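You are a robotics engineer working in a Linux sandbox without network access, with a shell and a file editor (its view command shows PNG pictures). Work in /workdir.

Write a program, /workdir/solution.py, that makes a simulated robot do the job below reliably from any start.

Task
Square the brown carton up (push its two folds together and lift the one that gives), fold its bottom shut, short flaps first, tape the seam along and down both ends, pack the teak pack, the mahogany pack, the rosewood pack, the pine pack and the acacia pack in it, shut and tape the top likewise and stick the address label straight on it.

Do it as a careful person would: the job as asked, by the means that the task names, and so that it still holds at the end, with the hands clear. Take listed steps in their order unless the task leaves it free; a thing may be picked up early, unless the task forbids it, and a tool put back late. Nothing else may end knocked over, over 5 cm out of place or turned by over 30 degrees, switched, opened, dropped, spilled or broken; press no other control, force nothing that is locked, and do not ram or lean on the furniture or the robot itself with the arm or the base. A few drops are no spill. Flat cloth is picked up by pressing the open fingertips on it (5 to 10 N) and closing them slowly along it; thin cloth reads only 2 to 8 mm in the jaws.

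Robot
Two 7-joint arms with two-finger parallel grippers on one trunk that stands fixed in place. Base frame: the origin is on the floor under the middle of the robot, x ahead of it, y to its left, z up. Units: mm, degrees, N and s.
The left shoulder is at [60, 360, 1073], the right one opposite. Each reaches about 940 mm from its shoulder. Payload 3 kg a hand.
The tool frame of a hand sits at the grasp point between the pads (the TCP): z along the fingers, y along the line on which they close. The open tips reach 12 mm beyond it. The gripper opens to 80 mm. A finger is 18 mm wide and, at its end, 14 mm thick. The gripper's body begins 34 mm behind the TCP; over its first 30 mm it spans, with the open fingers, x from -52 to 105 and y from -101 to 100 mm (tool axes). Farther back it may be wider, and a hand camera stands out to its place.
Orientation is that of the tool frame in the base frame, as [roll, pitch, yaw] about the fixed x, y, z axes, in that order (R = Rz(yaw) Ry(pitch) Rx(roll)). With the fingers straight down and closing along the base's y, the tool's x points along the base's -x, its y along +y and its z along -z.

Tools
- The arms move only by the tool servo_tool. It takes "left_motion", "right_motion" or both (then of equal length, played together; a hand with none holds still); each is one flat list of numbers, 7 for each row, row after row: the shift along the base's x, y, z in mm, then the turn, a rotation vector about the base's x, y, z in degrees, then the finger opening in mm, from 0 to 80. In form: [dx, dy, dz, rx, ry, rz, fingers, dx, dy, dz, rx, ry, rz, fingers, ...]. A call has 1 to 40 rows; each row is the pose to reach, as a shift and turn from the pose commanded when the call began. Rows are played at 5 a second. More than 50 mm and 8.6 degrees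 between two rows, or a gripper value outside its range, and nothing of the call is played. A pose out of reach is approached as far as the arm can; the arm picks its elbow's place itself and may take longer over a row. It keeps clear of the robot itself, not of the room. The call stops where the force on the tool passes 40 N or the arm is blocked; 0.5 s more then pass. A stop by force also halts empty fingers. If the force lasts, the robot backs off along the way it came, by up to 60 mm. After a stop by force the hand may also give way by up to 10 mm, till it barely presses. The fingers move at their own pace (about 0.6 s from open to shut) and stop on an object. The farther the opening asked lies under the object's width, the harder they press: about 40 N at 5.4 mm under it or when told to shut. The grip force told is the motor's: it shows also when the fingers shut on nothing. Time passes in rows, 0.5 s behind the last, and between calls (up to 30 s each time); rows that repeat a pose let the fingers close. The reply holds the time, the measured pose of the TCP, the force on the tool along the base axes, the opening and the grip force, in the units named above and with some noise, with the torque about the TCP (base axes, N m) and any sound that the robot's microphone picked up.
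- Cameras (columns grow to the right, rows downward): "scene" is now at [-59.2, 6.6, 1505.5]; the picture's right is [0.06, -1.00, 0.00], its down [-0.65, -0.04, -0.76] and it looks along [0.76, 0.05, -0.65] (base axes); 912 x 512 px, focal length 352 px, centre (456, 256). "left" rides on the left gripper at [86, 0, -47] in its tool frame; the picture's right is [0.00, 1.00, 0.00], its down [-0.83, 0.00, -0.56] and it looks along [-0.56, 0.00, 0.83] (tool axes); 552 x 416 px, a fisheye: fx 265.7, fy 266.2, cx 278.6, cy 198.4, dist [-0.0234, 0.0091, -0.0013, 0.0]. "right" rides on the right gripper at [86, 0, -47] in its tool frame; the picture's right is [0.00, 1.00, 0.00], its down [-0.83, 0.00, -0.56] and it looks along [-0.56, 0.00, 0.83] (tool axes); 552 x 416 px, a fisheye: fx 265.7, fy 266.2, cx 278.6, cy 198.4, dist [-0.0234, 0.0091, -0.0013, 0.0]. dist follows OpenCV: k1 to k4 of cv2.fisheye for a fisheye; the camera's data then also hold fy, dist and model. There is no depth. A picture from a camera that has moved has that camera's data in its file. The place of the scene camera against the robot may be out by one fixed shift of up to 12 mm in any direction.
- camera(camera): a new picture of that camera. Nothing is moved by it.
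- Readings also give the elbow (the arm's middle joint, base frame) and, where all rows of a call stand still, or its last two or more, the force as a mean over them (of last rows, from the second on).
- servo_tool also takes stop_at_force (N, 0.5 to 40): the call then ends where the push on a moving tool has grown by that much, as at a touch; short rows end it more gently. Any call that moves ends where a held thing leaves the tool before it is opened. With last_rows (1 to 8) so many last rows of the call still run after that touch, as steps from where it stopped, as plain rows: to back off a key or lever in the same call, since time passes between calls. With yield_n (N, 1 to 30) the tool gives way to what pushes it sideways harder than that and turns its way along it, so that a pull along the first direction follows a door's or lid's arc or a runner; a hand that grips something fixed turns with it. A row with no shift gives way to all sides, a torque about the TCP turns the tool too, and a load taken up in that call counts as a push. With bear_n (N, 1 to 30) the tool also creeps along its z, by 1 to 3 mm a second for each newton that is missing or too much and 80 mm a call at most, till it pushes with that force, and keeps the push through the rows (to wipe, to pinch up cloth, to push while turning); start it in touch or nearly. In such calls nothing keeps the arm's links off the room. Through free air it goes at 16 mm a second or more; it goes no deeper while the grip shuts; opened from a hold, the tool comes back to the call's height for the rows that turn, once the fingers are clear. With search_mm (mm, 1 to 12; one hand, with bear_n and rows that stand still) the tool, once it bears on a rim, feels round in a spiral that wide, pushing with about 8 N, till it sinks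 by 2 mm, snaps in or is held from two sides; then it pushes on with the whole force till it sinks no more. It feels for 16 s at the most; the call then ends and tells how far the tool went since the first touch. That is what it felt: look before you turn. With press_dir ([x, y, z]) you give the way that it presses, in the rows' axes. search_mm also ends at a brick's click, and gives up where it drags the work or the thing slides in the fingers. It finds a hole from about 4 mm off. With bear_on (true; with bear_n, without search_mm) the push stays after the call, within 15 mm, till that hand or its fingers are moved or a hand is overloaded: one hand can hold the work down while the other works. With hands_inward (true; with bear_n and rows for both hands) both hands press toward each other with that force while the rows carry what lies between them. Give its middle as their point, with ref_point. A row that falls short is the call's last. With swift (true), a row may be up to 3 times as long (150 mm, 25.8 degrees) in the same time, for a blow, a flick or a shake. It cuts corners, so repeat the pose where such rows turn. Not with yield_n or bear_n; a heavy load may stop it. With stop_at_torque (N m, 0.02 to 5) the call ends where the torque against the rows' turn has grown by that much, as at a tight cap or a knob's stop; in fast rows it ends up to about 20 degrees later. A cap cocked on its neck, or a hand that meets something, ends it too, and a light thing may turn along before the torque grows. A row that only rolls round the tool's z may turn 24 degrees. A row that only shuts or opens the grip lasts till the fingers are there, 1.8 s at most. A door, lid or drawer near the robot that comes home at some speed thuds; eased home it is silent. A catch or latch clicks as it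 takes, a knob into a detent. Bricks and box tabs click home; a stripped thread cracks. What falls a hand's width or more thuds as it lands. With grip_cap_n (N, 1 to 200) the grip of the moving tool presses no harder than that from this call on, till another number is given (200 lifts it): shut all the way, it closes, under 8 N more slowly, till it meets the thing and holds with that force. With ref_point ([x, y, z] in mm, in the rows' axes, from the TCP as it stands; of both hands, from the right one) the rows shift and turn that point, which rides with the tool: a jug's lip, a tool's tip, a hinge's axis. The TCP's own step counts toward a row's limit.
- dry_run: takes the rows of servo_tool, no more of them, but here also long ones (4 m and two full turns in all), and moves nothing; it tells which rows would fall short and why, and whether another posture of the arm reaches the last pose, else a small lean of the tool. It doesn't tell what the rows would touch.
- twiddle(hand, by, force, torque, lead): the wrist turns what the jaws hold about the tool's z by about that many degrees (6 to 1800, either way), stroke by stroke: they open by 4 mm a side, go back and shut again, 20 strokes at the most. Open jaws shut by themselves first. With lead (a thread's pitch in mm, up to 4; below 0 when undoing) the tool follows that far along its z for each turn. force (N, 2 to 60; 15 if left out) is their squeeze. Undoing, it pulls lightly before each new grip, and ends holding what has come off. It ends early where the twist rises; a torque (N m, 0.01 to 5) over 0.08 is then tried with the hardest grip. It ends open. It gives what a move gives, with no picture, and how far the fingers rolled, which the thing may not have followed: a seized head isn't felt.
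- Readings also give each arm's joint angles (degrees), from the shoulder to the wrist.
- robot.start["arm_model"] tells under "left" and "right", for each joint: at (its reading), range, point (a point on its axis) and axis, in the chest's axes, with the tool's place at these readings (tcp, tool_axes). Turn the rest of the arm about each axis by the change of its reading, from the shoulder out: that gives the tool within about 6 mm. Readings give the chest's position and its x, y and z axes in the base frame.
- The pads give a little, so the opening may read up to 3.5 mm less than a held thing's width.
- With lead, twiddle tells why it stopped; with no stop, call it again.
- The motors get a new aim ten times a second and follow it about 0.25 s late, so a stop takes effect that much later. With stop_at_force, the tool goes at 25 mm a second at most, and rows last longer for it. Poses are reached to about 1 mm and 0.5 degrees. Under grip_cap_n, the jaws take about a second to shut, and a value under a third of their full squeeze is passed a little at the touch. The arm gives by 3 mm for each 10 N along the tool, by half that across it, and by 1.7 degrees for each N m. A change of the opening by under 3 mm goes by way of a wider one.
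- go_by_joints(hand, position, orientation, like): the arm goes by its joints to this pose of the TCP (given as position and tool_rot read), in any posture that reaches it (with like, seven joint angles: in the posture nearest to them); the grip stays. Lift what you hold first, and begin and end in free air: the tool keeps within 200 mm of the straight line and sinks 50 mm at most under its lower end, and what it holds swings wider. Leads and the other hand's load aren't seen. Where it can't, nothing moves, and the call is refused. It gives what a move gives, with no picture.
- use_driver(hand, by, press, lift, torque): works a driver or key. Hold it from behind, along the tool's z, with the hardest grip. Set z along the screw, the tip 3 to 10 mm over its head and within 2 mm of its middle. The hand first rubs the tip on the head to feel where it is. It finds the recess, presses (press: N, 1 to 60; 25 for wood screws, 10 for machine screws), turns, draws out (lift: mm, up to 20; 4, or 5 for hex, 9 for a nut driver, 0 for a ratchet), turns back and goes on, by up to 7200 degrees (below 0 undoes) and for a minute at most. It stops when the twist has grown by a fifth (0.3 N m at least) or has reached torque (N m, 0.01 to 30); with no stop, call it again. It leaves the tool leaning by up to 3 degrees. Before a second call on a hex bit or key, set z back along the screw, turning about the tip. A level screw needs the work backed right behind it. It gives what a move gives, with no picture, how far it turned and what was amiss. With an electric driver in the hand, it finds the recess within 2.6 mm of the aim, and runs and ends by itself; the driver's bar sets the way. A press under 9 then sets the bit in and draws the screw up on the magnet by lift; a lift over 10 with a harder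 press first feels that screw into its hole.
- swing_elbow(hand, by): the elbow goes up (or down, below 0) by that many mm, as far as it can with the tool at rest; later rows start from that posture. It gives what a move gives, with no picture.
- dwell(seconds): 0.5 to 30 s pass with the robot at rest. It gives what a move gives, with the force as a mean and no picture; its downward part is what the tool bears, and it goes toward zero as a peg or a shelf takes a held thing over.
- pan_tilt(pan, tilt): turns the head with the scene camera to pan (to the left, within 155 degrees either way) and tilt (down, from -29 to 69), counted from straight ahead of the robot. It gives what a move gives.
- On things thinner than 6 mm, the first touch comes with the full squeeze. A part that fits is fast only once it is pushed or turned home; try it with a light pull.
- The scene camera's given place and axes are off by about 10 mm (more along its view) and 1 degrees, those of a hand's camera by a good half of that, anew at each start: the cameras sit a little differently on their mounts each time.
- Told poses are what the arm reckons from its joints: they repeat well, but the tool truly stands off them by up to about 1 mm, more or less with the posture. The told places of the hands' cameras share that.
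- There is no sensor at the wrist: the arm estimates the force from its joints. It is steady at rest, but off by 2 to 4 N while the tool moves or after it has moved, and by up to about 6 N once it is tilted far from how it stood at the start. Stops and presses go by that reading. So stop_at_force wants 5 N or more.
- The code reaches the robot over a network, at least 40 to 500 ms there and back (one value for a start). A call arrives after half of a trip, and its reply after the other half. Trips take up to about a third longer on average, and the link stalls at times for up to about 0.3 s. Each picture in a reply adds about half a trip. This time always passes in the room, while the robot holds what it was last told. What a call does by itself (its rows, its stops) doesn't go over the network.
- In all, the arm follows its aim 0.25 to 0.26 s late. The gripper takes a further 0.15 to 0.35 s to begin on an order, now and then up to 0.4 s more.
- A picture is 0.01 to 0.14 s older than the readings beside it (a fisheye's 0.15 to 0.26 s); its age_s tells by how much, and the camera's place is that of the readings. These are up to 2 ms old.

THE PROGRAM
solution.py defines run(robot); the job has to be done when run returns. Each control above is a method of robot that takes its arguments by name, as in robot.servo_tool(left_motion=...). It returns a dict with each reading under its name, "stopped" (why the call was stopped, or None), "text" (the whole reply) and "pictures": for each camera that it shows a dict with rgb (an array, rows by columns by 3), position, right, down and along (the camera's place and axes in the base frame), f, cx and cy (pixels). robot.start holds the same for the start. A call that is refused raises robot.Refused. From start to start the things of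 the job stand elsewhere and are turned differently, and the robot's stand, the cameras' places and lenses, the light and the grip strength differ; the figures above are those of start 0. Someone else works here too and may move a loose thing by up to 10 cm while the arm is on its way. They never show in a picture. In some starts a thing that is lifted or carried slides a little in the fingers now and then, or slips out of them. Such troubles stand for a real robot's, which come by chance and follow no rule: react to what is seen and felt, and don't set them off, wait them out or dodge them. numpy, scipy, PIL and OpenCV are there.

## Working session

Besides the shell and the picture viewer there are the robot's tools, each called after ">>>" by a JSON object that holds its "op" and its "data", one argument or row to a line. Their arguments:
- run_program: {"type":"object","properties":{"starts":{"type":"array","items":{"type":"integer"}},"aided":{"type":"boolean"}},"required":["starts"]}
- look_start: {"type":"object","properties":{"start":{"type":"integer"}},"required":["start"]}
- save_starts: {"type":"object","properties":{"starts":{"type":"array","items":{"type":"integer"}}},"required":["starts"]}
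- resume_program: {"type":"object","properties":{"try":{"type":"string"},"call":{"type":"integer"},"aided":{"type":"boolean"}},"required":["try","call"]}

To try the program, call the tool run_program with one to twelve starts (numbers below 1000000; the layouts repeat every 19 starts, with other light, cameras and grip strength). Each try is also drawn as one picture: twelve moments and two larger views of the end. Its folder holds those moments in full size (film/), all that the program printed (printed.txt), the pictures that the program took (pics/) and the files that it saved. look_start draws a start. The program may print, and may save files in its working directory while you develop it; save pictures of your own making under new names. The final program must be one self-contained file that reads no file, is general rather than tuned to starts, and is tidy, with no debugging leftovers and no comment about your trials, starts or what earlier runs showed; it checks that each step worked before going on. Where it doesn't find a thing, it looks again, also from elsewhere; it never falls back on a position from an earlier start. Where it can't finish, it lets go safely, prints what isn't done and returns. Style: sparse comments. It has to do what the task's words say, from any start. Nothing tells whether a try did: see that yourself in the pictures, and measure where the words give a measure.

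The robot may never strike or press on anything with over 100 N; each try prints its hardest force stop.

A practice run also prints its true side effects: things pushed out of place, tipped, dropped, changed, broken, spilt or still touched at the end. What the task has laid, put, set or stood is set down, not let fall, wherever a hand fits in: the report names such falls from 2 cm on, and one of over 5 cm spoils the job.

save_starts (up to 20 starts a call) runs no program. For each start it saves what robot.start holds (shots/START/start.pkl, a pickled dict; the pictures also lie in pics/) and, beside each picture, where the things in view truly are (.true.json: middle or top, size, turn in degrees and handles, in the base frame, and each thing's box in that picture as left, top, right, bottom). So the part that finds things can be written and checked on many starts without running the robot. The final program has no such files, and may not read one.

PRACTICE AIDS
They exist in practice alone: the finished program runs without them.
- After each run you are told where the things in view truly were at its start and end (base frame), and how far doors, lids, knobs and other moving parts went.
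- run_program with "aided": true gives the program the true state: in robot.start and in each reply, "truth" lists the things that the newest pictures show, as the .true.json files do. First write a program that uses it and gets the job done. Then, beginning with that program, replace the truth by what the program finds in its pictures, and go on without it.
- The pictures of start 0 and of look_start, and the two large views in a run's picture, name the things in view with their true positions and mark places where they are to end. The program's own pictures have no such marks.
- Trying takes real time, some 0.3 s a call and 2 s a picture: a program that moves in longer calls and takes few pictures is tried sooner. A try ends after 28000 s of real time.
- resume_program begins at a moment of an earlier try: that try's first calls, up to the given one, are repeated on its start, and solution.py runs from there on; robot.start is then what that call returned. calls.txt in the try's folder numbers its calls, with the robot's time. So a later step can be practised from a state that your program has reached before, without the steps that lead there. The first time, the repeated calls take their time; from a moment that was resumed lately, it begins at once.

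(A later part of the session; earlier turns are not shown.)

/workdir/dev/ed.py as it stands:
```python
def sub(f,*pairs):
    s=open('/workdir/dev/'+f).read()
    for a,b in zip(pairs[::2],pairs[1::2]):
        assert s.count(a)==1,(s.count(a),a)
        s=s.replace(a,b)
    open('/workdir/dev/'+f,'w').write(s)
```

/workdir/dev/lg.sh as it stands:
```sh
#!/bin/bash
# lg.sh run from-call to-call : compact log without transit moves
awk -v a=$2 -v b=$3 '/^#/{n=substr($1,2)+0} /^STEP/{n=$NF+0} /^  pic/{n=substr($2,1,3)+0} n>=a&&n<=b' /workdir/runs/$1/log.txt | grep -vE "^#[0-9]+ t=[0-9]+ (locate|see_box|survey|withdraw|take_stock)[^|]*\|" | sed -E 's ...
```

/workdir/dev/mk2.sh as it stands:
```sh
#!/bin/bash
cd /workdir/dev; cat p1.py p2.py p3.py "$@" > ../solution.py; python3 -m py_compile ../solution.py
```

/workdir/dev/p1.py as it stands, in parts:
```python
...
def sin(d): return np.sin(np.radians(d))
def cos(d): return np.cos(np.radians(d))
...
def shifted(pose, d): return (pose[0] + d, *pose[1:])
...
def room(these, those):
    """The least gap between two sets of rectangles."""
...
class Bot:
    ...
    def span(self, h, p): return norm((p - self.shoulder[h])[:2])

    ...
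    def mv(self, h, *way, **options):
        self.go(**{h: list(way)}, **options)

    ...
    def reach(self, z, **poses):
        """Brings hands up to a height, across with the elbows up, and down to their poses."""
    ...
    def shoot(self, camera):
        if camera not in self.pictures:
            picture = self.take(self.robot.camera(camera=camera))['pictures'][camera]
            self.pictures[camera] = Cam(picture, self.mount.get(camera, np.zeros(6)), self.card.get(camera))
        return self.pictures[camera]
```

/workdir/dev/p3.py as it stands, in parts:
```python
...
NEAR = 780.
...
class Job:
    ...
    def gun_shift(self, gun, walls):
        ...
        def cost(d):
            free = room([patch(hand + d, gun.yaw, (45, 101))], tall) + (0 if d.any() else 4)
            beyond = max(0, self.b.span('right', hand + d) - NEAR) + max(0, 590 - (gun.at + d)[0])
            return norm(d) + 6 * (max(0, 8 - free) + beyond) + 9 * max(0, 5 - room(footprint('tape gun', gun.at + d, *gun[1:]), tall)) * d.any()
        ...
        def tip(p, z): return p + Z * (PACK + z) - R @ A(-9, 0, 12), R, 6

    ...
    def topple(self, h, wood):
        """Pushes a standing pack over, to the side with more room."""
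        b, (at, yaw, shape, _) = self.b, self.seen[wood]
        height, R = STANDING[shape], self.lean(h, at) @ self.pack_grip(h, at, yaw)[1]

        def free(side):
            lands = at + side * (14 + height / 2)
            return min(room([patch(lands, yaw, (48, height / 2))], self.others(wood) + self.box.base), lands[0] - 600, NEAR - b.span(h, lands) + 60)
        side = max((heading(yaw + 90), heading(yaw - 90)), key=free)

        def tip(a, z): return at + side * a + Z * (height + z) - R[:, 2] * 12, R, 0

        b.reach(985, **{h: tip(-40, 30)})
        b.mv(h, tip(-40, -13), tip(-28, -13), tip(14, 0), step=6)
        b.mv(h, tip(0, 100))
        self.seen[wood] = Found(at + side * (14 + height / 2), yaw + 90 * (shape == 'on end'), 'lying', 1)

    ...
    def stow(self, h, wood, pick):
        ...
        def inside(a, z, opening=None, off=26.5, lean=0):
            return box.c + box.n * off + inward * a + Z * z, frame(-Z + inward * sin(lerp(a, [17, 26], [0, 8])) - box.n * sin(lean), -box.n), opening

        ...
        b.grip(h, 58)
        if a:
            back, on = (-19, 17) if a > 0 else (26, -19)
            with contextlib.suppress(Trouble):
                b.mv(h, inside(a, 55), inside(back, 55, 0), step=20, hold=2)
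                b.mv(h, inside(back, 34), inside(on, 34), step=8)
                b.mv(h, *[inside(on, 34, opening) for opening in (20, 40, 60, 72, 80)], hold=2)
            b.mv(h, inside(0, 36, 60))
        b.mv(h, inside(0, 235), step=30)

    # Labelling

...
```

```bash
cd /workdir/dev && ./lg.sh 065_start402 22 140 210
```

```text
 pic 022r take_stock:614 in [678.0, 110.0, 828.0] -94.0; left wall 2.0
 find carton/2 x12 score 0.80 fit 0.80 [716.2 21 ] -4.2 err [0.5 -1.2] -0.2
 find tape gun x6 NONE (first shape: score 0.11 fit 0.50) [956 103.9] -55
 find tape gun/lying x6 score 0.89 fit 0.98 [767.4 -266.3] 7.1 err [0.4 -0.3] 0.1
 find label x6 NONE (first shape: score 0.57 fit 0.60) [968 259.9] 5
 find label/fed x6 score 0.93 fit 0.99 [638 -445.2] -11.5 err [0 -0.2] -0.5
 find teak/lying x6 score 0.82 fit 0.82 [639.5 352.3] -6.0 err [0.5 0.3] 0.0
 find teak x6 NONE (first shape: score 0.09 fit 0.14) [692 -469.1] 78
 find mahogany/lying x6 score 0.83 fit 0.88 [659.6 476.5] -8.5 err [0.6 0.5] -0.5
 find mahogany x6 NONE (first shape: score 0.09 fit 0.14) [692 -469.1] 78
 find rosewood/lying x6 score 0.71 fit 0.88 [923.9 190.4] 55.6 err [0.9 -0.6] 0.6
 find rosewood x6 NONE (first shape: score 0.09 fit 0.21) [860 100.9] 54
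 find pine/lying x6 score 0.59 fit 0.67 [894.4 432.4] 85.6 err [0.4 0.4] 0.6
 find pine x6 NONE (first shape: score 0.12 fit 0.00) [962 -604.1] 14
 find acacia/lying x6 score 0.77 fit 0.85 [755.9 384.3] -87.5 err [0.9 0.3] -0.5
 find acacia x6 NONE (first shape: score 0.10 fit 0.17) [806 -139.1] 86
 pic 027r locate:650 in [678.0, 110.0, 828.0] -94.0
 find tape gun/lying x1 score 0.88 fit 0.94 [768.1 -265.7] 7.0 err [1.1 0.3] -0.0
#28 t=43 slide_gun:952 | r [728 -271 951] g[-0.3 0.2 0.9] F[0 0 -1] 80.1/0
#30 t=47 slide_gun:952 | r [798 -253 950] g[0.3 -0.5 0.1] F[-1 2 0] 35.9/0
#32 t=49 slide_gun:952 | r [798 -253 880] g[0.3 -0.6 0.3] F[-2 0 0] 35.9/0
#33 t=50 slide_gun:953 | r [798 -253 828] g[0.4 -0.4 1 ] F[-1 2 1] 35.9/0
#34 t=52 bear:1009 | r [797 -253 819] g[0.2 -0.2 4 ] F[-3 1 7] 35.7/0
#35 t=57 slide_gun:955 | r [906 -240 819] g[-0.2 -1 4.2] F[-5 0 7] 35.9/0
#36 t=58 slide_gun:956 | r [906 -240 879] g[0.1 -0.5 -0.4] F[-1 1 -2] 35.9/0
 pic 042r locate:650 in [678.0, 110.0, 828.0] -94.0; left wall 2.0
 find tape gun/lying x1 score 0.88 fit 0.88 [874 -254.1] 6.8 err [-2 -0.1] -0.2
#43 t=66 | r [820 -260 949] g[0.2 -0.3 -1.1] F[-0 0 -2] 79.7/0
#44 t=67 | r [736 -288 950] g[-0.7 -0.1 0 ] F[1 1 -0] 49.8/0
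#46 t=69 | r [738 -288 821] g[0.7 -0.1 1.7] F[-1 0 1] 49.8/0
#47 t=72 | r [737 -288 769] g[0.2 -0.3 -0.2] F[-0 2 1] 49.8/0
#48 t=76 | r [737 -288 769] g[0.2 -0.2 -0.3] F[2 1 1] 21.9/11
#49 t=81 | r [836 -277 1056] g[-0.1 -0.6 -0.5] F[-1 -0 -5] 21.9/11
#50 t=83 | r [689 -309 1057] g[0 -0.1 0 ] F[-1 -0 -4] 21.9/11
#51 t=90 | r [689 -309 1057] g[0.3 -0.6 -0.4] F[0 1 -4] 21.9/11
#53 t=100 | r [457 -309 760] g[0.4 0.1 0.8] F[1 3 3] 22.4/12
#54 t=102 | r [456 -309 759] g[-0.6 -0 -0.4] F[0 1 0] 50.3/0
#55 t=102 | r [456 -309 759] g[-0.5 -0 -0.3] F[0 1 0] 50.3/0
 pic 061r locate:650 in [678.0, 110.0, 828.0] -94.0; left wall 2.0
 find tape gun x1 NONE (first shape: score 0.22 fit 0.14) [605.7 -323.3] -20
 find tape gun/flipped x1 score 0.83 fit 0.65 [607.8 -318.9] 2.9 err [3.8 1.1] 0.9
TRUE ([604.0, -320.0, 767.0], 2.0, 174)
 pic 066r locate:650 in [678.0, 110.0, 828.0] -94.0; left wall 2.0
 find tape gun x1 NONE (first shape: score 0.22 fit 0.14) [604.8 -321.9] -20
 find tape gun/flipped x1 score 0.83 fit 0.71 [615.4 -318.1] 3.2 err [11.4 1.9] 1.2
#67 t=118 right_gun:967 | r [569 -321 950] g[0.4 -0.4 -0.5] F[-0 1 1] 80.1/0
#68 t=120 right_gun:967 | r [474 -309 950] g[-0.9 -0.3 -0.2] F[-0 -0 0] 50.0/0
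#70 t=122 right_gun:967 | r [475 -308 808] g[0.4 -0 0.6] F[-0 -0 1] 50.0/0
#71 t=124 right_gun:968 | r [474 -308 757] g[-0.1 -0.1 -0.1] F[-0 -0 1] 50.0/0
#72 t=128 right_gun:970 | r [474 -309 757] g[-0.2 -0.5 -0.1] F[0 -1 1] 22.1/12
#73 t=133 right_gun:972 | r [574 -303 1057] g[-0.1 -0.1 0 ] F[-1 -0 -5] 21.9/12
#74 t=135 right_gun:973 | r [689 -309 1056] g[0.5 -0.2 -0.6] F[-1 -1 -5] 21.9/12
#75 t=142 right_gun:974 | r [689 -308 1057] g[0.4 0.3 -0.3] F[-0 -0 -2] 21.9/13
#77 t=152 right_gun:975 | r [457 -310 770] g[0.6 -0.8 1.5] F[-1 1 6] 21.9/11
#78 t=155 right_gun:976 | r [458 -310 771] g[0.9 -0.8 2.4] F[1 2 1] 50.0/0
#79 t=155 right_gun:978 | r [458 -310 772] g[1 -0.8 2.5] F[1 2 1] 50.0/0
 pic 085r locate:650 in [678.0, 110.0, 828.0] -94.0; left wall 2.0
 find tape gun/lying x1 score 0.91 fit 0.90 [589.2 -292 ] 0.1 err [1.2 -1 ] 0.1
TRUE ([588.0, -291.0, 769.0], 0.0, 0)
#86 t=167 see_pack:1179 | r [557 -291 1030] g[-0.3 0.1 0.1] F[-0 -0 -1] 80.1/0
#87 t=169 see_pack:1179 | r [430 -470 1100] g[-0.3 -0.4 -0.3] F[1 2 1] 80.1/0
 pic 092l locate:650 in [678.0, 110.0, 828.0] -94.0; left wall 2.0
 find teak/lying x1 score 0.85 fit 0.62 [639.3 352.1] -5.9 err [0.3 0.1] 0.1
#93 t=176 | l [670 348 950] g[0.4 -0.7 -0.5] F[0 -0 -2] 66.0/0
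#95 t=179 | l [669 349 819] g[0.2 -0.3 0.3] F[-2 -0 -0] 66.0/0
#96 t=180 | l [669 349 759] g[-0.2 -0.3 0.1] F[-2 0 -0] 66.0/0
#97 t=182 | l [669 349 759] g[-0.2 -0.4 0.3] F[-1 1 -1] 45.7/28
#98 t=188 | l [640 352 870] g[0.5 -0.3 -0.2] F[-2 2 -2] 45.7/28
#99 t=190 | l [640 352 819] g[0.5 0.4 0.3] F[-1 1 -1] 45.7/28
#100 t=191 | l [640 352 819] g[0.5 0.1 0.3] F[-1 1 -1] 69.7/0
#101 t=193 | l [639 352 940] g[-0.2 -0.3 -0.5] F[-1 2 -0] 69.7/0
 pic 105l locate:650 in [678.0, 110.0, 828.0] -94.0; left wall 2.0
 find teak x1 NONE (first shape: score 0.19 fit 0.24) [651.3 352.1] -2
 find teak/on end x1 score 0.80 fit 1.00 [644.9 352.2] 83.8 err [-0.1 0.2] 56.8
 pic 108l locate:650 in [678.0, 110.0, 828.0] -94.0; left wall 2.0
 find teak x1 NONE (first shape: score 0.18 fit 0.17) [650.9 352.2] -2
 find teak/on end x1 score 0.77 fit 1.00 [644.7 351.6] 83.4 err [-0.3 -0.4] 56.4
TRUE ([645.0, 352.0, 788.0], 27.0, 90)
#110 t=204 topple:1169 | l [684 347 986] g[0.1 0.2 0.5] F[-1 -0 1] 0.0/21
#112 t=207 topple:1169 | l [684 347 878] g[-0.1 -0.2 -0.2] F[-0 0 1] 0.0/21
#113 t=211 topple:1170 | l [631 353 848] g[0.3 -0.1 0.3] F[1 -1 -1] 0.0/20
#114 t=212 topple:1171 | l [644 352 948] g[-0.5 -0 0 ] F[-1 1 -2] 0.0/21
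 pic 119l locate:650 in [678.0, 110.0, 828.0] -94.0; left wall 2.0
 find teak/lying x1 score 0.82 fit 0.65 [586.3 358.1] -6.0 err [0.3 0.1] -0.0
TRUE ([586.0, 358.0, 754.0], 174.0, 180)
 pic 122l locate:650 in [678.0, 110.0, 828.0] -94.0; left wall 2.0
 find teak/lying x1 score 0.83 fit 0.64 [586.1 357.8] -6.2 err [0.1 -0.2] -0.2
#123 t=221 | l [616 355 950] g[0 0.4 0.1] F[-1 -1 -1] 66.0/0
#125 t=224 | l [616 354 819] g[-0.2 -0.3 0.1] F[-0 -1 -1] 66.0/0
#126 t=225 | l [616 355 759] g[0 0.3 0.3] F[-2 -2 -1] 66.0/0
#127 t=227 | l [616 355 759] g[-0.2 0.3 0.1] F[-2 -2 -2] 45.7/29
#128 t=232 | l [586 358 870] g[-0.2 0.1 0.3] F[-1 2 -1] 45.7/28
 !! a pose is out of reach ['left hand out of reach, approached as far as the arm can: row 7 (row 7: joint 5 at its end (1 is at the shoulder); short by 6.0 mm and 0.0 degrees)']
#129 t=234 | l [586 358 836] g[0 0 0] F[-1 1 -1] 45.7/28
TROUBLE a pose is out of reach
 !! a pose is out of reach ['left hand out of reach, approached as far as the arm can: row 1 (row 1: joint 5 at its end (1 is at the shoulder); short by 33.0 mm and 0.0 degrees)']
```

```bash
cd /workdir/dev && for r in 404 414; do echo == $r; ./lg.sh 065_start$r 23 200 190 | grep -E "TRUE|TROUBLE|!!|find [a-z ]+/|topple|right_gun:97[56]" ; done
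```

```text
== 404
 find carton/2 x12 score 0.84 fit 0.81 [730 -22.1] -0.0 err [0 -2.2] -0.0
 find tape gun/lying x6 score 0.92 fit 0.93 [744.3 -311.7] 5.0 err [0.3 1.3] -0.0
 find label/fed x6 score 0.86 fit 0.99 [724.9 -464.3] -0.3 err [-0.1 0.7] -0.3
 find teak/lying x6 score 0.82 fit 0.81 [605.1 279.8] -86.0 err [0.1 -0.2] 0.0
 find mahogany/lying x6 score 0.87 fit 0.52 [590.7 403.6] 37.4 err [-3.3 4.6] -0.6
 find rosewood/lying x6 score 0.83 fit 0.62 [734.3 264.2] 15.5 err [0.3 -0.8] 0.5
 find pine/lying x6 score 0.62 fit 0.68 [894.4 352.1] 53.0 err [0.4 0.1] 0.0
 find acacia/lying x6 score 0.80 fit 0.64 [697.2 412.6] -74.3 err [0.2 -0.4] -0.3
 find tape gun/lying x1 score 0.94 fit 0.93 [744.4 -311.4] 4.8 err [0.4 1.6] -0.2
 find tape gun/flipped x1 score 0.74 fit 0.65 [656.9 -338.2] 2.5 err [0.9 3.8] 1.5
 find tape gun/flipped x1 score 0.73 fit 0.68 [666.5 -338.3] 2.4 err [10.5 3.7] 1.4
TRUE ([656.0, -342.0, 767.0], 1.0, 175)
 find tape gun/flipped x1 score 0.73 fit 0.68 [665.9 -338.5] 2.1 err [9.9 3.5] 1.1
#68 t=143 right_gun:975 | r [500 -330 771] g[0.3 -0.8 2 ] F[0 2 4] 22.1/10
#69 t=145 right_gun:976 | r [500 -330 771] g[0.4 -0.9 1.7] F[2 2 1] 49.9/0
 find tape gun/lying x1 score 0.93 fit 0.91 [631.3 -311.4] 0.0 err [0.3 0.6] 0.0
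TRUE ([631.0, -312.0, 769.0], 0.0, 0)
 find teak/lying x1 score 0.87 fit 0.89 [605.5 279.6] -85.8 err [0.5 -0.4] 0.2
 find teak/on end x1 score 0.81 fit 0.96 [606.4 276.7] 4.0 err [0.4 -0.3] -90.0
 find teak/on end x1 score 0.82 fit 1.00 [605.9 276.5] 4.1 err [-0.1 -0.5] -89.9
TRUE ([606.0, 277.0, 788.0], -86.0, 90)
#102 t=198 topple:1169 | l [603 317 985] g[0.2 0.6 -0.2] F[-2 -1 -0] 0.0/28
#104 t=200 topple:1169 | l [603 316 878] g[0.1 0.1 0.3] F[-1 -1 0] 0.0/28
#105 t=205 topple:1170 | l [607 263 848] g[0 0 -0.3] F[-1 1 -1] 0.0/27
#106 t=206 topple:1171 | l [606 277 948] g[-0.2 0.7 -0.4] F[0 -1 -1] 0.0/27
 find teak/lying x1 score 0.86 fit 0.87 [610 212.4] -86.4 err [1 -0.6] 0.6
TRUE ([609.0, 213.0, 758.0], -87.0, 5)
 find teak/lying x1 score 0.87 fit 0.86 [610.2 212.8] -86.3 err [1.2 -0.2] 0.7
 find teak/on end x1 score 0.83 fit 0.96 [609.9 207.4] 0.7 err [-0.1 0.4] 86.7
 find teak/on end x1 score 0.81 fit 0.92 [610.1 207.5] 0.6 err [0.1 0.5] 86.6
TRUE ([610.0, 207.0, 788.0], -86.0, 90)
#133 t=245 topple:1169 | l [570 207 985] g[-0.2 0.2 0.1] F[1 2 -0] 0.0/31
#135 t=247 topple:1169 | l [570 207 879] g[-0.1 -0.4 0.7] F[-0 -0 1] 0.0/31
#136 t=252 topple:1170 | l [624 208 848] g[0 -0.1 -0.3] F[-0 -0 -1] 0.0/31
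#137 t=253 topple:1171 | l [610 208 947] g[-0.1 0.2 -0.6] F[1 -0 -1] 0.0/31
 find teak/on edge x1 score 0.83 fit 0.65 [683 206.9] 0.0 err [-0 -0.1] -1.0
TRUE ([683.0, 207.0, 763.0], 1.0, 90)
#143 t=260 topple:1169 | l [683 247 985] g[0.1 0.5 -0.1] F[-0 -2 -1] 0.0/29
#145 t=263 topple:1169 | l [682 246 829] g[-0.5 -0.4 0.7] F[-1 -1 1] 0.0/29
#146 t=267 topple:1170 | l [682 193 797] g[-0.6 0.5 -0.6] F[0 0 -3] 0.0/30
#147 t=268 topple:1171 | l [682 207 898] g[-0.6 0 -0.1] F[-0 0 -2] 0.0/29
 find teak/lying x1 score 0.83 fit 0.63 [686 192.8] 1.3 err [2 1.8] 1.3
 find teak/lying x1 score 0.80 fit 0.70 [686.1 192.4] 1.1 err [2.1 1.4] 1.1
TRUE ([684.0, 191.0, 759.0], 0.0, 13)
== 414
 find tape gun/lying x1 score 0.86 fit 0.96 [863.3 -227.8] -2.2 err [0.3 1.2] -0.2
 !! a pose is out of reach ['right hand out of reach, approached as far as the arm can: row 8 (row 8: the arm is stretched; short by 4.0 mm and 0.0 degrees)']
TROUBLE a pose is out of reach
 find teak/lying x1 score 0.83 fit 0.77 [632.5 586.9] -42.9 err [0.5 -0.1] 0.1
 find teak/on end x1 score 0.73 fit 1.00 [636.5 582.1] 46.0 err [1.5 0.1] 0.0
 find teak/on end x1 score 0.76 fit 1.00 [635.9 581.7] 45.8 err [0.9 -0.3] -0.2
TRUE ([635.0, 582.0, 788.0], 46.0, 90)
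#62 t=107 topple:1169 | l [606 609 985] g[-0.8 -0.3 -0.1] F[-0 -2 -1] 0.0/34
#64 t=110 topple:1169 | l [607 610 878] g[0.2 0.2 -0.2] F[-0 -1 -4] 0.0/34
#65 t=114 topple:1170 | l [646 572 848] g[0.4 -0.1 0 ] F[0 -2 -2] 0.0/33
#66 t=115 topple:1171 | l [636 582 947] g[-0.2 -0 -1 ] F[-1 0 -2] 0.0/33
 find teak/lying x1 score 0.81 fit 0.77 [678.1 541.5] -43.6 err [1.1 -0.5] 0.4
TRUE ([677.0, 542.0, 754.0], -44.0, 0)
 find teak/lying x1 score 0.83 fit 0.77 [678 541.9] -43.6 err [1 -0.1] 0.4
 find teak/on end x1 score 0.74 fit 1.00 [682 536.8] 45.8 err [1 -0.2] 7.8
 find teak/on end x1 score 0.72 fit 1.00 [682.2 537.1] 45.8 err [1.2 0.1] 7.8
TRUE ([681.0, 537.0, 788.0], -142.0, 90)
#93 t=157 topple:1169 | l [654 509 985] g[-0.5 0.2 -0.1] F[-1 -2 -4] 0.0/33
#95 t=159 topple:1169 | l [655 508 879] g[0.3 -0.1 1 ] F[-1 -2 0] 0.0/33
#96 t=164 topple:1170 | l [692 547 848] g[-0.2 -0 0.1] F[0 -2 -1] 0.0/34
#97 t=165 topple:1171 | l [682 537 947] g[-0.5 0.3 -0.8] F[-0 -0 -2] 0.0/34
 find teak/on edge x1 score 0.81 fit 0.68 [725.6 581.7] 45.9 err [0.6 -0.3] -0.1
TRUE ([725.0, 582.0, 763.0], 46.0, 90)
#103 t=173 topple:1169 | l [754 553 986] g[-0.6 -0.5 0.6] F[-1 -1 -2] 0.0/30
#105 t=175 topple:1169 | l [754 554 828] g[-0.1 0.1 -0.1] F[0 -1 -2] 0.0/29
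#106 t=180 topple:1170 | l [715 592 798] g[-0.3 0.4 0.4] F[0 -2 -2] 0.0/30
#107 t=181 topple:1171 | l [725 581 898] g[-0.5 -0.7 -0.2] F[-1 -3 -1] 0.0/30
 find teak/on edge x1 score 0.83 fit 0.65 [696.8 610.5] 46.3 err [0.8 -0.5] 0.3
TRUE ([696.0, 611.0, 763.0], 46.0, 90)
```

```bash
cd /workdir/dev && ./lg.sh 065_start414 27 36 190 | head -20; cat ../runs/062_start403/printed.txt; ls ../runs/062_start403 | grep -v pkl | head -50 | tr '\n' ' '; grep -l "left the tool" ../runs/0[56]*/log.txt | while read f; do echo $f; grep -B3 -A1 "left the tool" $f | grep -E "^#|!!" | sed -E 's/ q\[[^]]*\]//g' | cut -c1-150; done | head -90
```

```text
 pic 027r locate:650 in [623.0, 152.0, 828.0] -83.0; left wall 2.0
 find tape gun/lying x1 score 0.86 fit 0.96 [863.3 -227.8] -2.2 err [0.3 1.2] -0.2
#28 t=50 slide_gun:952 | r [816 -226 950] g[0.7 -0.2 -0.1] F[1 -0 0] 79.9/0
#29 t=52 slide_gun:952 | r [894 -221 950] g[0.5 -0.4 0.1] F[2 -1 1] 35.6/0
#31 t=54 slide_gun:952 | r [894 -221 876] g[0.1 -0 0.2] F[1 -1 2] 35.6/0
#32 t=56 slide_gun:953 | r [894 -220 824] g[0.4 0.1 0.6] F[1 0 2] 35.6/0
#33 t=58 bear:1009 | r [894 -221 815] g[0.3 -0.1 4.4] F[-0 -1 8] 35.6/0
 !! a pose is out of reach ['right hand out of reach, approached as far as the arm can: row 8 (row 8: the arm is stretched; short by 4.0 mm and 0.0 degrees)']
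#34 t=60 slide_gun:955 | r [934 -222 815] g[0 0 0] F[-1 -1 7] 35.6/0
TROUBLE a pose is out of reach
t=723 #413 pack: stopped in row 6 (left hand): the held thing left the tool; the comman
The carton is packed, taped and labelled.
calls.txt film film.png log.txt pics printed.txt solution.py state000.pk state023.pk state067.pk state079.pk state097.pk state121.pk state128.pk state178.pk state218.pk state257.pk state287.pk state299.pk state319.pk state354.pk state390.pk state418.pk state425.pk state466.pk state499.pk state522.pk state532.pk state556.pk state563.pk state612.pk state652.pk state690.pk state725.pk ../runs/060_start218/log.txt
#667 t=1149 tape:982 | l [583. -18. 929.] g[ 0.7 -0.2  0.2] F[-1. -0. -1.] 79.9/0
#668 t=1151 tape:983 | l [583. -19. 860.] g[ 1.2 -1.5  8.1] F[ 0.  0. 17.] 78.5/0
#669 t=1153 tape:984 | r [ 713. -260.  829.] g[ 0.1 -0.7 -0.4] F[ 0.  2. -1.] 0.0/24
  !! stopped in row 1 (right hand): the held thing left the tool; the commanded pose is now the measured one ['stopped in row 1 (right hand): the held
#670 t=1154 tape:986 | r [ 714. -261.  831.] g[0. 0. 0.] F[-1.  1.  1.] 0.0/24
#671 t=1156 withdraw:567 | l [ 583.  -20. 1025.] g[-0.7  0.7 -5.1] F[-0.  1.  0.] 79.9/0
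../runs/060_start222/log.txt
#154 t=273 tape:982 | l [ 581.  113. 1014.] g[-0.2 -0.6  0.4] F[ 2. -0. -1.] 79.9/0
#155 t=275 tape:983 | l [582. 113. 943.] g[ 0.2 -1.4  7. ] F[ 3.  1. 17.] 79.1/0
#156 t=277 tape:984 | r [ 702. -141.  828.] g[-0.6 -0.3 -0.5] F[ 0.  1. -4.] 21.9/39
  !! stopped in row 12 (right hand): the held thing left the tool; the commanded pose is now the measured one ['stopped in row 12 (right hand): the he
#157 t=280 tape:986 | r [ 653. -121. 1168.] g[0. 0. 0.] F[1. 1. 0.] 0.0/30 heard: thud
#158 t=281 withdraw:567 | l [ 582.  112. 1027.] g[ 0.   1.  -3.4] F[ 2. -0.  0.] 79.9/0
../runs/062_start400/log.txt
#164 t=330 tape:1003 | r [ 649. -190. 1167.] g[-0.6 -0.7 -0.4] F[ 1.  2. -2.] 21.8/35
#165 t=332 tape:1004 | l [ 681.  119. 1058.] g[-0.2 -0.6 -0.7] F[ 1.  1. -3.] 60.0/0
#166 t=334 tape:1005 | r [ 777. -154.  800.] g[2.2 0.4 6.5] F[-6. -8. 24.] 14.8/0
  !! stopped in row 3 (right hand): the held thing left the tool; the commanded pose is now the measured one ['stopped in row 3 (right hand): the held
#167 t=336 tape:1006 | r [ 778. -154.  801.] g[0. 0. 0.] F[2. 2. 1.] 0.0/27
#168 t=337 withdraw:576 | l [ 681.  119. 1058.] g[-0.1  0.  -0.1] F[ 1.  1. -2.] 60.0/0
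../runs/062_start402/log.txt
#382 t=631 move_pack:1121<pack:1104 | l [661. 476. 765.] g[0.1 0.2 0.1] F[ 1.  1. -1.] 45.6/28
#383 t=633 move_pack:1123<pack:1104 | l [660. 475. 815.] g[-0.4 -0.8 -0.2] F[ 0.  0. -3.] 45.6/28
#384 t=634 stow:1135<move_pack:1124 | l [660. 476. 974.] g[-0.3 -0.3 -1.1] F[-1.  0. -2.] 45.6/28
  !! stopped in row 12 (left hand): the held thing left the tool; the commanded pose is now the measured one ['stopped in row 12 (left hand): the held
#385 t=637 stow:1135<move_pack:1124 | l [686.  33. 974.] g[0. 0. 0.] F[ 0. -1. -1.] 0.0/22 heard: thud
#386 t=639 withdraw:574 | l [686.  37. 975.] g[0.2 3.4 0.8] F[-0. -0. -0.] 57.8/0
#593 t=983 take_gun:932<tape:985 | r [ 750. -272.  770.] g[-0.   0.9  0.9] F[-2.  1.  4.] 50.0/0
#594 t=984 take_gun:933<tape:985 | r [ 750. -272.  770.] g[-0.2  0.8  0.5] F[-1.  1.  4.] 21.9/28
#595 t=986 tape:991 | r [ 750. -273.  829.] g[-0.1  0.3 -0.4] F[-0.  3. -6.] 21.9/28
  !! stopped in row 7 (right hand): the held thing left the tool; the commanded pose is now the measured one ['stopped in row 7 (right hand): the held
#596 t=988 tape:992 | r [ 660. -272. 1072.] g[0. 0. 0.] F[-2.  1.  0.] 0.0/21 heard: thud
#597 t=989 withdraw:576 | l [ 585.  150. 1086.] g[ 1.4  1.2 -0.8] F[-0.  0. -1.] 80.1/0
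../runs/062_start403/log.txt
#410 t=717 move_pack:1121<pack:1104 | l [776. 221. 765.] g[0.  0.1 0.3] F[-1. -1.  1.] 45.6/37
#411 t=719 move_pack:1123<pack:1104 | l [776. 222. 815.] g[-0.2  0.3 -0.1] F[-1. -2. -2.] 45.6/37
#412 t=721 stow:1135<move_pack:1124 | l [775. 222. 975.] g[-0.4  0.3 -0.1] F[-0. -1.  0.] 45.6/37
  !! stopped in row 6 (left hand): the held thing left the tool; the commanded pose is now the measured one ['stopped in row 6 (left hand): the held t
#413 t=723 stow:1135<move_pack:1124 | l [701.  -3. 975.] g[0. 0. 0.] F[-1. -4.  1.] 0.0/29 heard: thud
#414 t=724 withdraw:574 | l [703.   2. 975.] g[ 1.9  4.9 -0.2] F[ 0. -2.  1.] 58.5/0
../runs/062_start413/log.txt
#692 t=1208 take_gun:932<tape:985 | r [ 773. -373.  770.] g[-0.2  0.5  0.9] F[ 1. -1.  1.] 50.0/0
#693 t=1210 take_gun:933<tape:985 | r [ 772. -374.  769.] g[-0.7  0.3  0. ] F[ 1. -1.  3.] 21.8/37
#694 t=1212 tape:991 | r [ 773. -373.  828.] g[-0.2  0.8 -0.5] F[ 1. -1. -1.] 0.0/28
  !! stopped in row 1 (right hand): the held thing left the tool; the commanded pose is now the measured one ['stopped in row 1 (right hand): the held
#695 t=1213 tape:992 | r [ 773. -374.  830.] g[0. 0. 0.] F[ 0. -1.  1.] 0.0/29
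#696 t=1214 withdraw:576 | l [ 587.  150. 1085.] g[-0.5 -0.3  0.8] F[-1.  0. -0.] 80.0/0
```

```bash
cd /workdir/dev && cp p3.py p3.b4 && python3 - <<'E'
from ed import sub
sub('p3.py', '''        def tip(a, z): return at + side * a + Z * (height + z) - R[:, 2] * 12, R, 0

        b.reach(985, **{h: tip(-40, 30)})
        b.mv(h, tip(-40, -13), tip(-28, -13), tip(14, 0), step=6)
        b.mv(h, tip(0, 100))
''', '''        def tip(t, z=-2.5):
            return at + side * (28 - 7 * cos(t) + height * sin(t)) + Z * (7 * sin(t) + height * cos(t) + z) - R[:, 2] * 12, R, 0

        b.reach(985, **{h: tip(0, 30)})
        b.mv(h, tip(0, 6), tip(0), *map(tip, range(0, 41, 5)), step=4)
        b.mv(h, shifted(tip(40, 15), side * 25), tip(40, 120), step=15)
''', '"""Pushes a standing pack over, to the side with more room."""', '"""Tips a standing pack over by its upper edge, to the side with more room."""',
'''max(0, self.b.span('right', hand + d) - NEAR) + max(0, 590 - (gun.at + d)[0])''',
'''max(0, self.b.span('right', hand + d) - NEAR, self.b.span('right', gun.at + d) - 835) + max(0, 590 - (gun.at + d)[0])''',
'''        b.mv(h, inside(0, 235), step=30)
''', '''        b.mv(h, inside(0, 235), step=30)
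        b.shoot(h)
''')
E
./mk2.sh dbg.py && python3 -c "
for n in range(418,437): print(n, n%19, end='; ')"
```

```text
418 0; 419 1; 420 2; 421 3; 422 4; 423 5; 424 6; 425 7; 426 8; 427 9; 428 10; 429 11; 430 12; 431 13; 432 14; 433 15; 434 16; 435 17; 436 18; 
```

>>> {"op": "run_program", "data": {
  "starts": [418,419,420,421,422,424,427,428,431,434,435,436],
  "aided": true
}}

```text
start 418: the program crashed; ended at 22 s after 23 calls; force stops 0; side effects: none; picture: runs/066_start418/film.png
truly, at the start (base frame, mm): teak pack middle [670.0, 475.0, 754.0], turned -128.0 degrees; brown carton inside top [681.0, 104.0, 828.0], turned -101.0 degrees; mahogany pack middle [655.0, 333.0, 754.0], turned -122.0 degrees; rosewood pack middle [792.0, 330.0, 754.0], turned -28.0 degrees; pine pack middle [915.0, 256.0, 754.0], turned -137.0 degrees; acacia pack middle [804.0, 466.0, 754.0], turned 158.0 degrees; address label middle [842.0, -448.0, 815.0], turned -98.0 degrees; brown carton back bottom flap middle [600.0, -54.0, 752.0], turned to 0.0 degrees (shut 90.0, open 0.0); brown carton right bottom flap middle [598.0, -89.0, 745.0], turned to -0.0 degrees (shut 90.0, open 0.0); brown carton back wall middle [693.0, -72.0, 752.0], turned to 178.0 degrees (shut 90.0, open 0.0); brown carton back top flap middle [785.0, -89.0, 752.0], turned to 0.0 degrees (shut 90.0, open 0.0); red tape gun middle [739.0, -276.0, 769.0], turned -7.0 degrees; brown carton front bottom flap middle [632.0, 113.0, 742.0], turned to 0.0 degrees (shut 90.0, open 0.0); brown carton left bottom flap middle [643.0, 147.0, 749.0], turned to 0.0 degrees (shut 90.0, open 0.0); brown carton left wall middle [731.0, 130.0, 749.0], turned to 2.0 degrees (shut 90.0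, open 0.0); brown carton front top flap middle [817.0, 78.0, 742.0], turned to 0.0 degrees (shut 90.0, open 0.0)
truly, at the end (base frame, mm): brown carton middle [724.0, 95.0, 742.0], turned -101.0 degrees; teak pack middle [670.0, 475.0, 754.0], turned -128.0 degrees; brown carton inside top [681.0, 104.0, 828.0], turned -101.0 degrees; mahogany pack middle [655.0, 333.0, 754.0], turned -122.0 degrees; rosewood pack middle [792.0, 330.0, 754.0], turned -28.0 degrees; pine pack middle [915.0, 256.0, 754.0], turned -137.0 degrees; acacia pack middle [804.0, 466.0, 754.0], turned 158.0 degrees; address label middle [842.0, -448.0, 815.0], turned -98.0 degrees; brown carton left bottom flap middle [643.0, 147.0, 749.0], turned to 0.0 degrees (shut 90.0, open 0.0); red tape gun middle [739.0, -276.0, 769.0], turned -7.0 degrees; brown carton right wall middle [686.0, -106.0, 745.0], turned to 2.0 degrees (shut 90.0, open 0.0); brown carton right bottom flap middle [598.0, -89.0, 745.0], turned to -0.0 degrees (shut 90.0, open 0.0); brown carton front bottom flap middle [632.0, 113.0, 742.0], turned to 0.0 degrees (shut 90.0, open 0.0); brown carton left wall middle [731.0, 130.0, 749.0], turned to 2.0 degrees (shut 90.0, open 0.0); brown carton back wall middle [693.0, -72.0, 752.0], turned to 178.0 degrees (shut 90.0, open 0.0); brown carton back bottom flap middle [600.0, -54.0, 752.0], turned to 0.0 degrees (shut 90.0, open 0.0)
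truly, parts that move: brown carton back bottom flap turns from 90 (shut) to 0 (open) degrees: 0 at the start, 0 to 0 on the way, 0 at the end; brown carton right bottom flap turns from 90 (shut) to 0 (open) degrees: -0 at the start, -0 to -0 on the way, -0 at the end; brown carton back wall turns from 90 (shut) to 0 (open) degrees: 178 at the start, 178 to 178 on the way, 178 at the end; brown carton back top flap turns from 90 (shut) to 0 (open) degrees: 0 at the start, 0 to 0 on the way, 0 at the end; brown carton front bottom flap turns from 90 (shut) to 0 (open) degrees: 0 at the start, 0 to 0 on the way, 0 at the end; brown carton left bottom flap turns from 90 (shut) to 0 (open) degrees: 0 at the start, 0 to 0 on the way, 0 at the end; brown carton left wall turns from 90 (shut) to 0 (open) degrees: 2 at the start, 2 to 2 on the way, 2 at the end; brown carton front top flap turns from 90 (shut) to 0 (open) degrees: 0 at the start, 0 to 0 on the way, 0 at the end
Traceback (most recent call last):
  File "solution.py", line 1408, in run
    def run(robot): _run(_Spy(robot))
                    ~~~~^^^^^^^^^^^^^
  File "solution.py", line 1327, in run
    why = job.attempt(step, *arguments)
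  File "solution.py", line 1405, in _a
    return _attempt(j, wrapped, *a)
  File "solution.py", line 574, in attempt
    return step(*arguments)
  File "solution.py", line 1401, in wrapped
    pickle.dump({'job': {k: v if k != 'box' or v is None else (v.c, v.yaw, v.hinge) for k, v in j.__dict__.items() if k != 'b'}, 'mount': j.b.mount, 'card': j.b.card}, open('state%03d.pk' % _S['n'], 'wb'))
    ~~~~~~~~~~~^^^^^^^^^^^^^^^^^^^^^^^^^^^^^^^^^^^^^^^^^^^^^^^^^^^^^^^^^^^^^^^^^^^^^^^^^^^^^^^^^^^^^^^^^^^^^^^^^^^^^^^^^^^^^^^^^^^^^^^^^^^^^^^^^^^^^^^^^^^^^^^^^^^^^^^^^^^^^^^^^^^^^^^^^^^^^^^^^^^^^^^^^^^^^^
_pickle.PicklingError: Can't pickle <class '<run_path>.Found'>: import of module '<run_path>' failed

start 419: the program crashed; ended at 29 s after 23 calls; force stops 0; side effects: none; picture: runs/066_start419/film.png
truly, at the start (base frame, mm): brown carton middle [659.0, 211.0, 742.0], turned -75.0 degrees; teak pack middle [600.0, 557.0, 754.0], turned -100.0 degrees; brown carton inside top [616.0, 199.0, 828.0], turned -75.0 degrees; mahogany pack middle [616.0, 440.0, 754.0], turned 13.0 degrees; rosewood pack middle [752.0, 439.0, 754.0], turned -128.0 degrees; pine pack middle [943.0, 470.0, 754.0], turned -6.0 degrees; acacia pack middle [826.0, 591.0, 754.0], turned -131.0 degrees; address label middle [768.0, -362.0, 815.0], turned -61.0 degrees; brown carton left bottom flap middle [563.0, 222.0, 749.0], turned to 0.0 degrees (shut 90.0, open 0.0); brown carton front bottom flap middle [569.0, 187.0, 742.0], turned to 0.0 degrees (shut 90.0, open 0.0); brown carton back bottom flap middle [611.0, 23.0, 752.0], turned to 0.0 degrees (shut 90.0, open 0.0); brown carton left wall middle [650.0, 245.0, 749.0], turned to 2.0 degrees (shut 90.0, open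 0.0); brown carton right bottom flap middle [624.0, -10.0, 745.0], turned to -0.0 degrees (shut 90.0, open 0.0); brown carton left top flap middle [737.0, 267.0, 749.0], turned to 0.0 degrees (shut 90.0, open 0.0); brown carton back wall middle [702.0, 46.0, 752.0], turned to 178.0 degrees (shut 90.0, open 0.0); brown carton front top flap middle [750.0, 234.0, 742.0], turned to 0.0 degrees (shut 90.0, open 0.0)
truly, at the end (base frame, mm): brown carton middle [659.0, 211.0, 742.0], turned -75.0 degrees; teak pack middle [600.0, 557.0, 754.0], turned -100.0 degrees; brown carton inside top [616.0, 199.0, 828.0], turned -75.0 degrees; mahogany pack middle [616.0, 440.0, 754.0], turned 13.0 degrees; rosewood pack middle [752.0, 439.0, 754.0], turned -128.0 degrees; pine pack middle [943.0, 470.0, 754.0], turned -6.0 degrees; acacia pack middle [826.0, 591.0, 754.0], turned -131.0 degrees; address label middle [768.0, -362.0, 815.0], turned -61.0 degrees; brown carton right bottom flap middle [624.0, -10.0, 745.0], turned to -0.0 degrees (shut 90.0, open 0.0); brown carton back bottom flap middle [611.0, 23.0, 752.0], turned to 0.0 degrees (shut 90.0, open 0.0); brown carton left wall middle [650.0, 245.0, 749.0], turned to 2.0 degrees (shut 90.0, open 0.0); brown carton back wall middle [702.0, 46.0, 752.0], turned to 178.0 degrees (shut 90.0, open 0.0); brown carton left top flap middle [737.0, 267.0, 749.0], turned to 0.0 degrees (shut 90.0, open 0.0); brown carton left bottom flap middle [563.0, 222.0, 749.0], turned to 0.0 degrees (shut 90.0, open 0.0); red tape gun middle [811.0, -135.0, 769.0], turned 2.0 degrees; brown carton front top flap middle [750.0, 234.0, 742.0], turned to 0.0 degrees (shut 90.0, open 0.0)
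truly, parts that move: brown carton left bottom flap turns from 90 (shut) to 0 (open) degrees: 0 at the start, 0 to 0 on the way, 0 at the end; brown carton front bottom flap turns from 90 (shut) to 0 (open) degrees: 0 at the start, 0 to 0 on the way, 0 at the end; brown carton back bottom flap turns from 90 (shut) to 0 (open) degrees: 0 at the start, 0 to 0 on the way, 0 at the end; brown carton left wall turns from 90 (shut) to 0 (open) degrees: 2 at the start, 2 to 2 on the way, 2 at the end; brown carton right bottom flap turns from 90 (shut) to 0 (open) degrees: -0 at the start, -0 to -0 on the way, -0 at the end; brown carton left top flap turns from 90 (shut) to 0 (open) degrees: 0 at the start, 0 to 0 on the way, 0 at the end; brown carton back wall turns from 90 (shut) to 0 (open) degrees: 178 at the start, 178 to 178 on the way, 178 at the end; brown carton front top flap turns from 90 (shut) to 0 (open) degrees: 0 at the start, 0 to 0 on the way, 0 at the end
Traceback (most recent call last):
  File "solution.py", line 1408, in run
    def run(robot): _run(_Spy(robot))
                    ~~~~^^^^^^^^^^^^^
  File "solution.py", line 1327, in run
    why = job.attempt(step, *arguments)
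  File "solution.py", line 1405, in _a
    return _attempt(j, wrapped, *a)
  File "solution.py", line 574, in attempt
    return step(*arguments)
  File "solution.py", line 1401, in wrapped
    pickle.dump({'job': {k: v if k != 'box' or v is None else (v.c, v.yaw, v.hinge) for k, v in j.__dict__.items() if k != 'b'}, 'mount': j.b.mount, 'card': j.b.card}, open('state%03d.pk' % _S['n'], 'wb'))
    ~~~~~~~~~~~^^^^^^^^^^^^^^^^^^^^^^^^^^^^^^^^^^^^^^^^^^^^^^^^^^^^^^^^^^^^^^^^^^^^^^^^^^^^^^^^^^^^^^^^^^^^^^^^^^^^^^^^^^^^^^^^^^^^^^^^^^^^^^^^^^^^^^^^^^^^^^^^^^^^^^^^^^^^^^^^^^^^^^^^^^^^^^^^^^^^^^^^^^^^^^
_pickle.PicklingError: Can't pickle <class '<run_path>.Found'>: import of module '<run_path>' failed

start 420: the program crashed; ended at 24 s after 23 calls; force stops 0; side effects: none; picture: runs/066_start420/film.png
truly, at the start (base frame, mm): brown carton middle [722.0, 126.0, 742.0], turned -96.0 degrees; teak pack middle [594.0, 321.0, 754.0], turned 5.0 degrees; brown carton inside top [678.0, 131.0, 828.0], turned -96.0 degrees; mahogany pack middle [711.0, 325.0, 754.0], turned 96.0 degrees; rosewood pack middle [800.0, 383.0, 754.0], turned 102.0 degrees; pine pack middle [903.0, 399.0, 754.0], turned -100.0 degrees; acacia pack middle [626.0, 454.0, 754.0], turned 85.0 degrees; address label middle [669.0, -447.0, 815.0], turned -70.0 degrees; brown carton back bottom flap middle [611.0, -32.0, 752.0], turned to 0.0 degrees (shut 90.0, open 0.0); brown carton right bottom flap middle [611.0, -68.0, 745.0], turned to -0.0 degrees (shut 90.0, open 0.0); brown carton back wall middle [704.0, -42.0, 752.0], turned to 178.0 degrees (shut 90.0, open 0.0); brown carton front bottom flap middle [629.0, 137.0, 742.0], turned to 0.0 degrees (shut 90.0, open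 0.0); brown carton back top flap middle [797.0, -53.0, 752.0], turned to 0.0 degrees (shut 90.0, open 0.0); brown carton left bottom flap middle [637.0, 171.0, 749.0], turned to 0.0 degrees (shut 90.0, open 0.0); brown carton left wall middle [726.0, 161.0, 749.0], turned to 2.0 degrees (shut 90.0, open 0.0); brown carton front top flap middle [816.0, 116.0, 742.0], turned to 0.0 degrees (shut 90.0, open 0.0)
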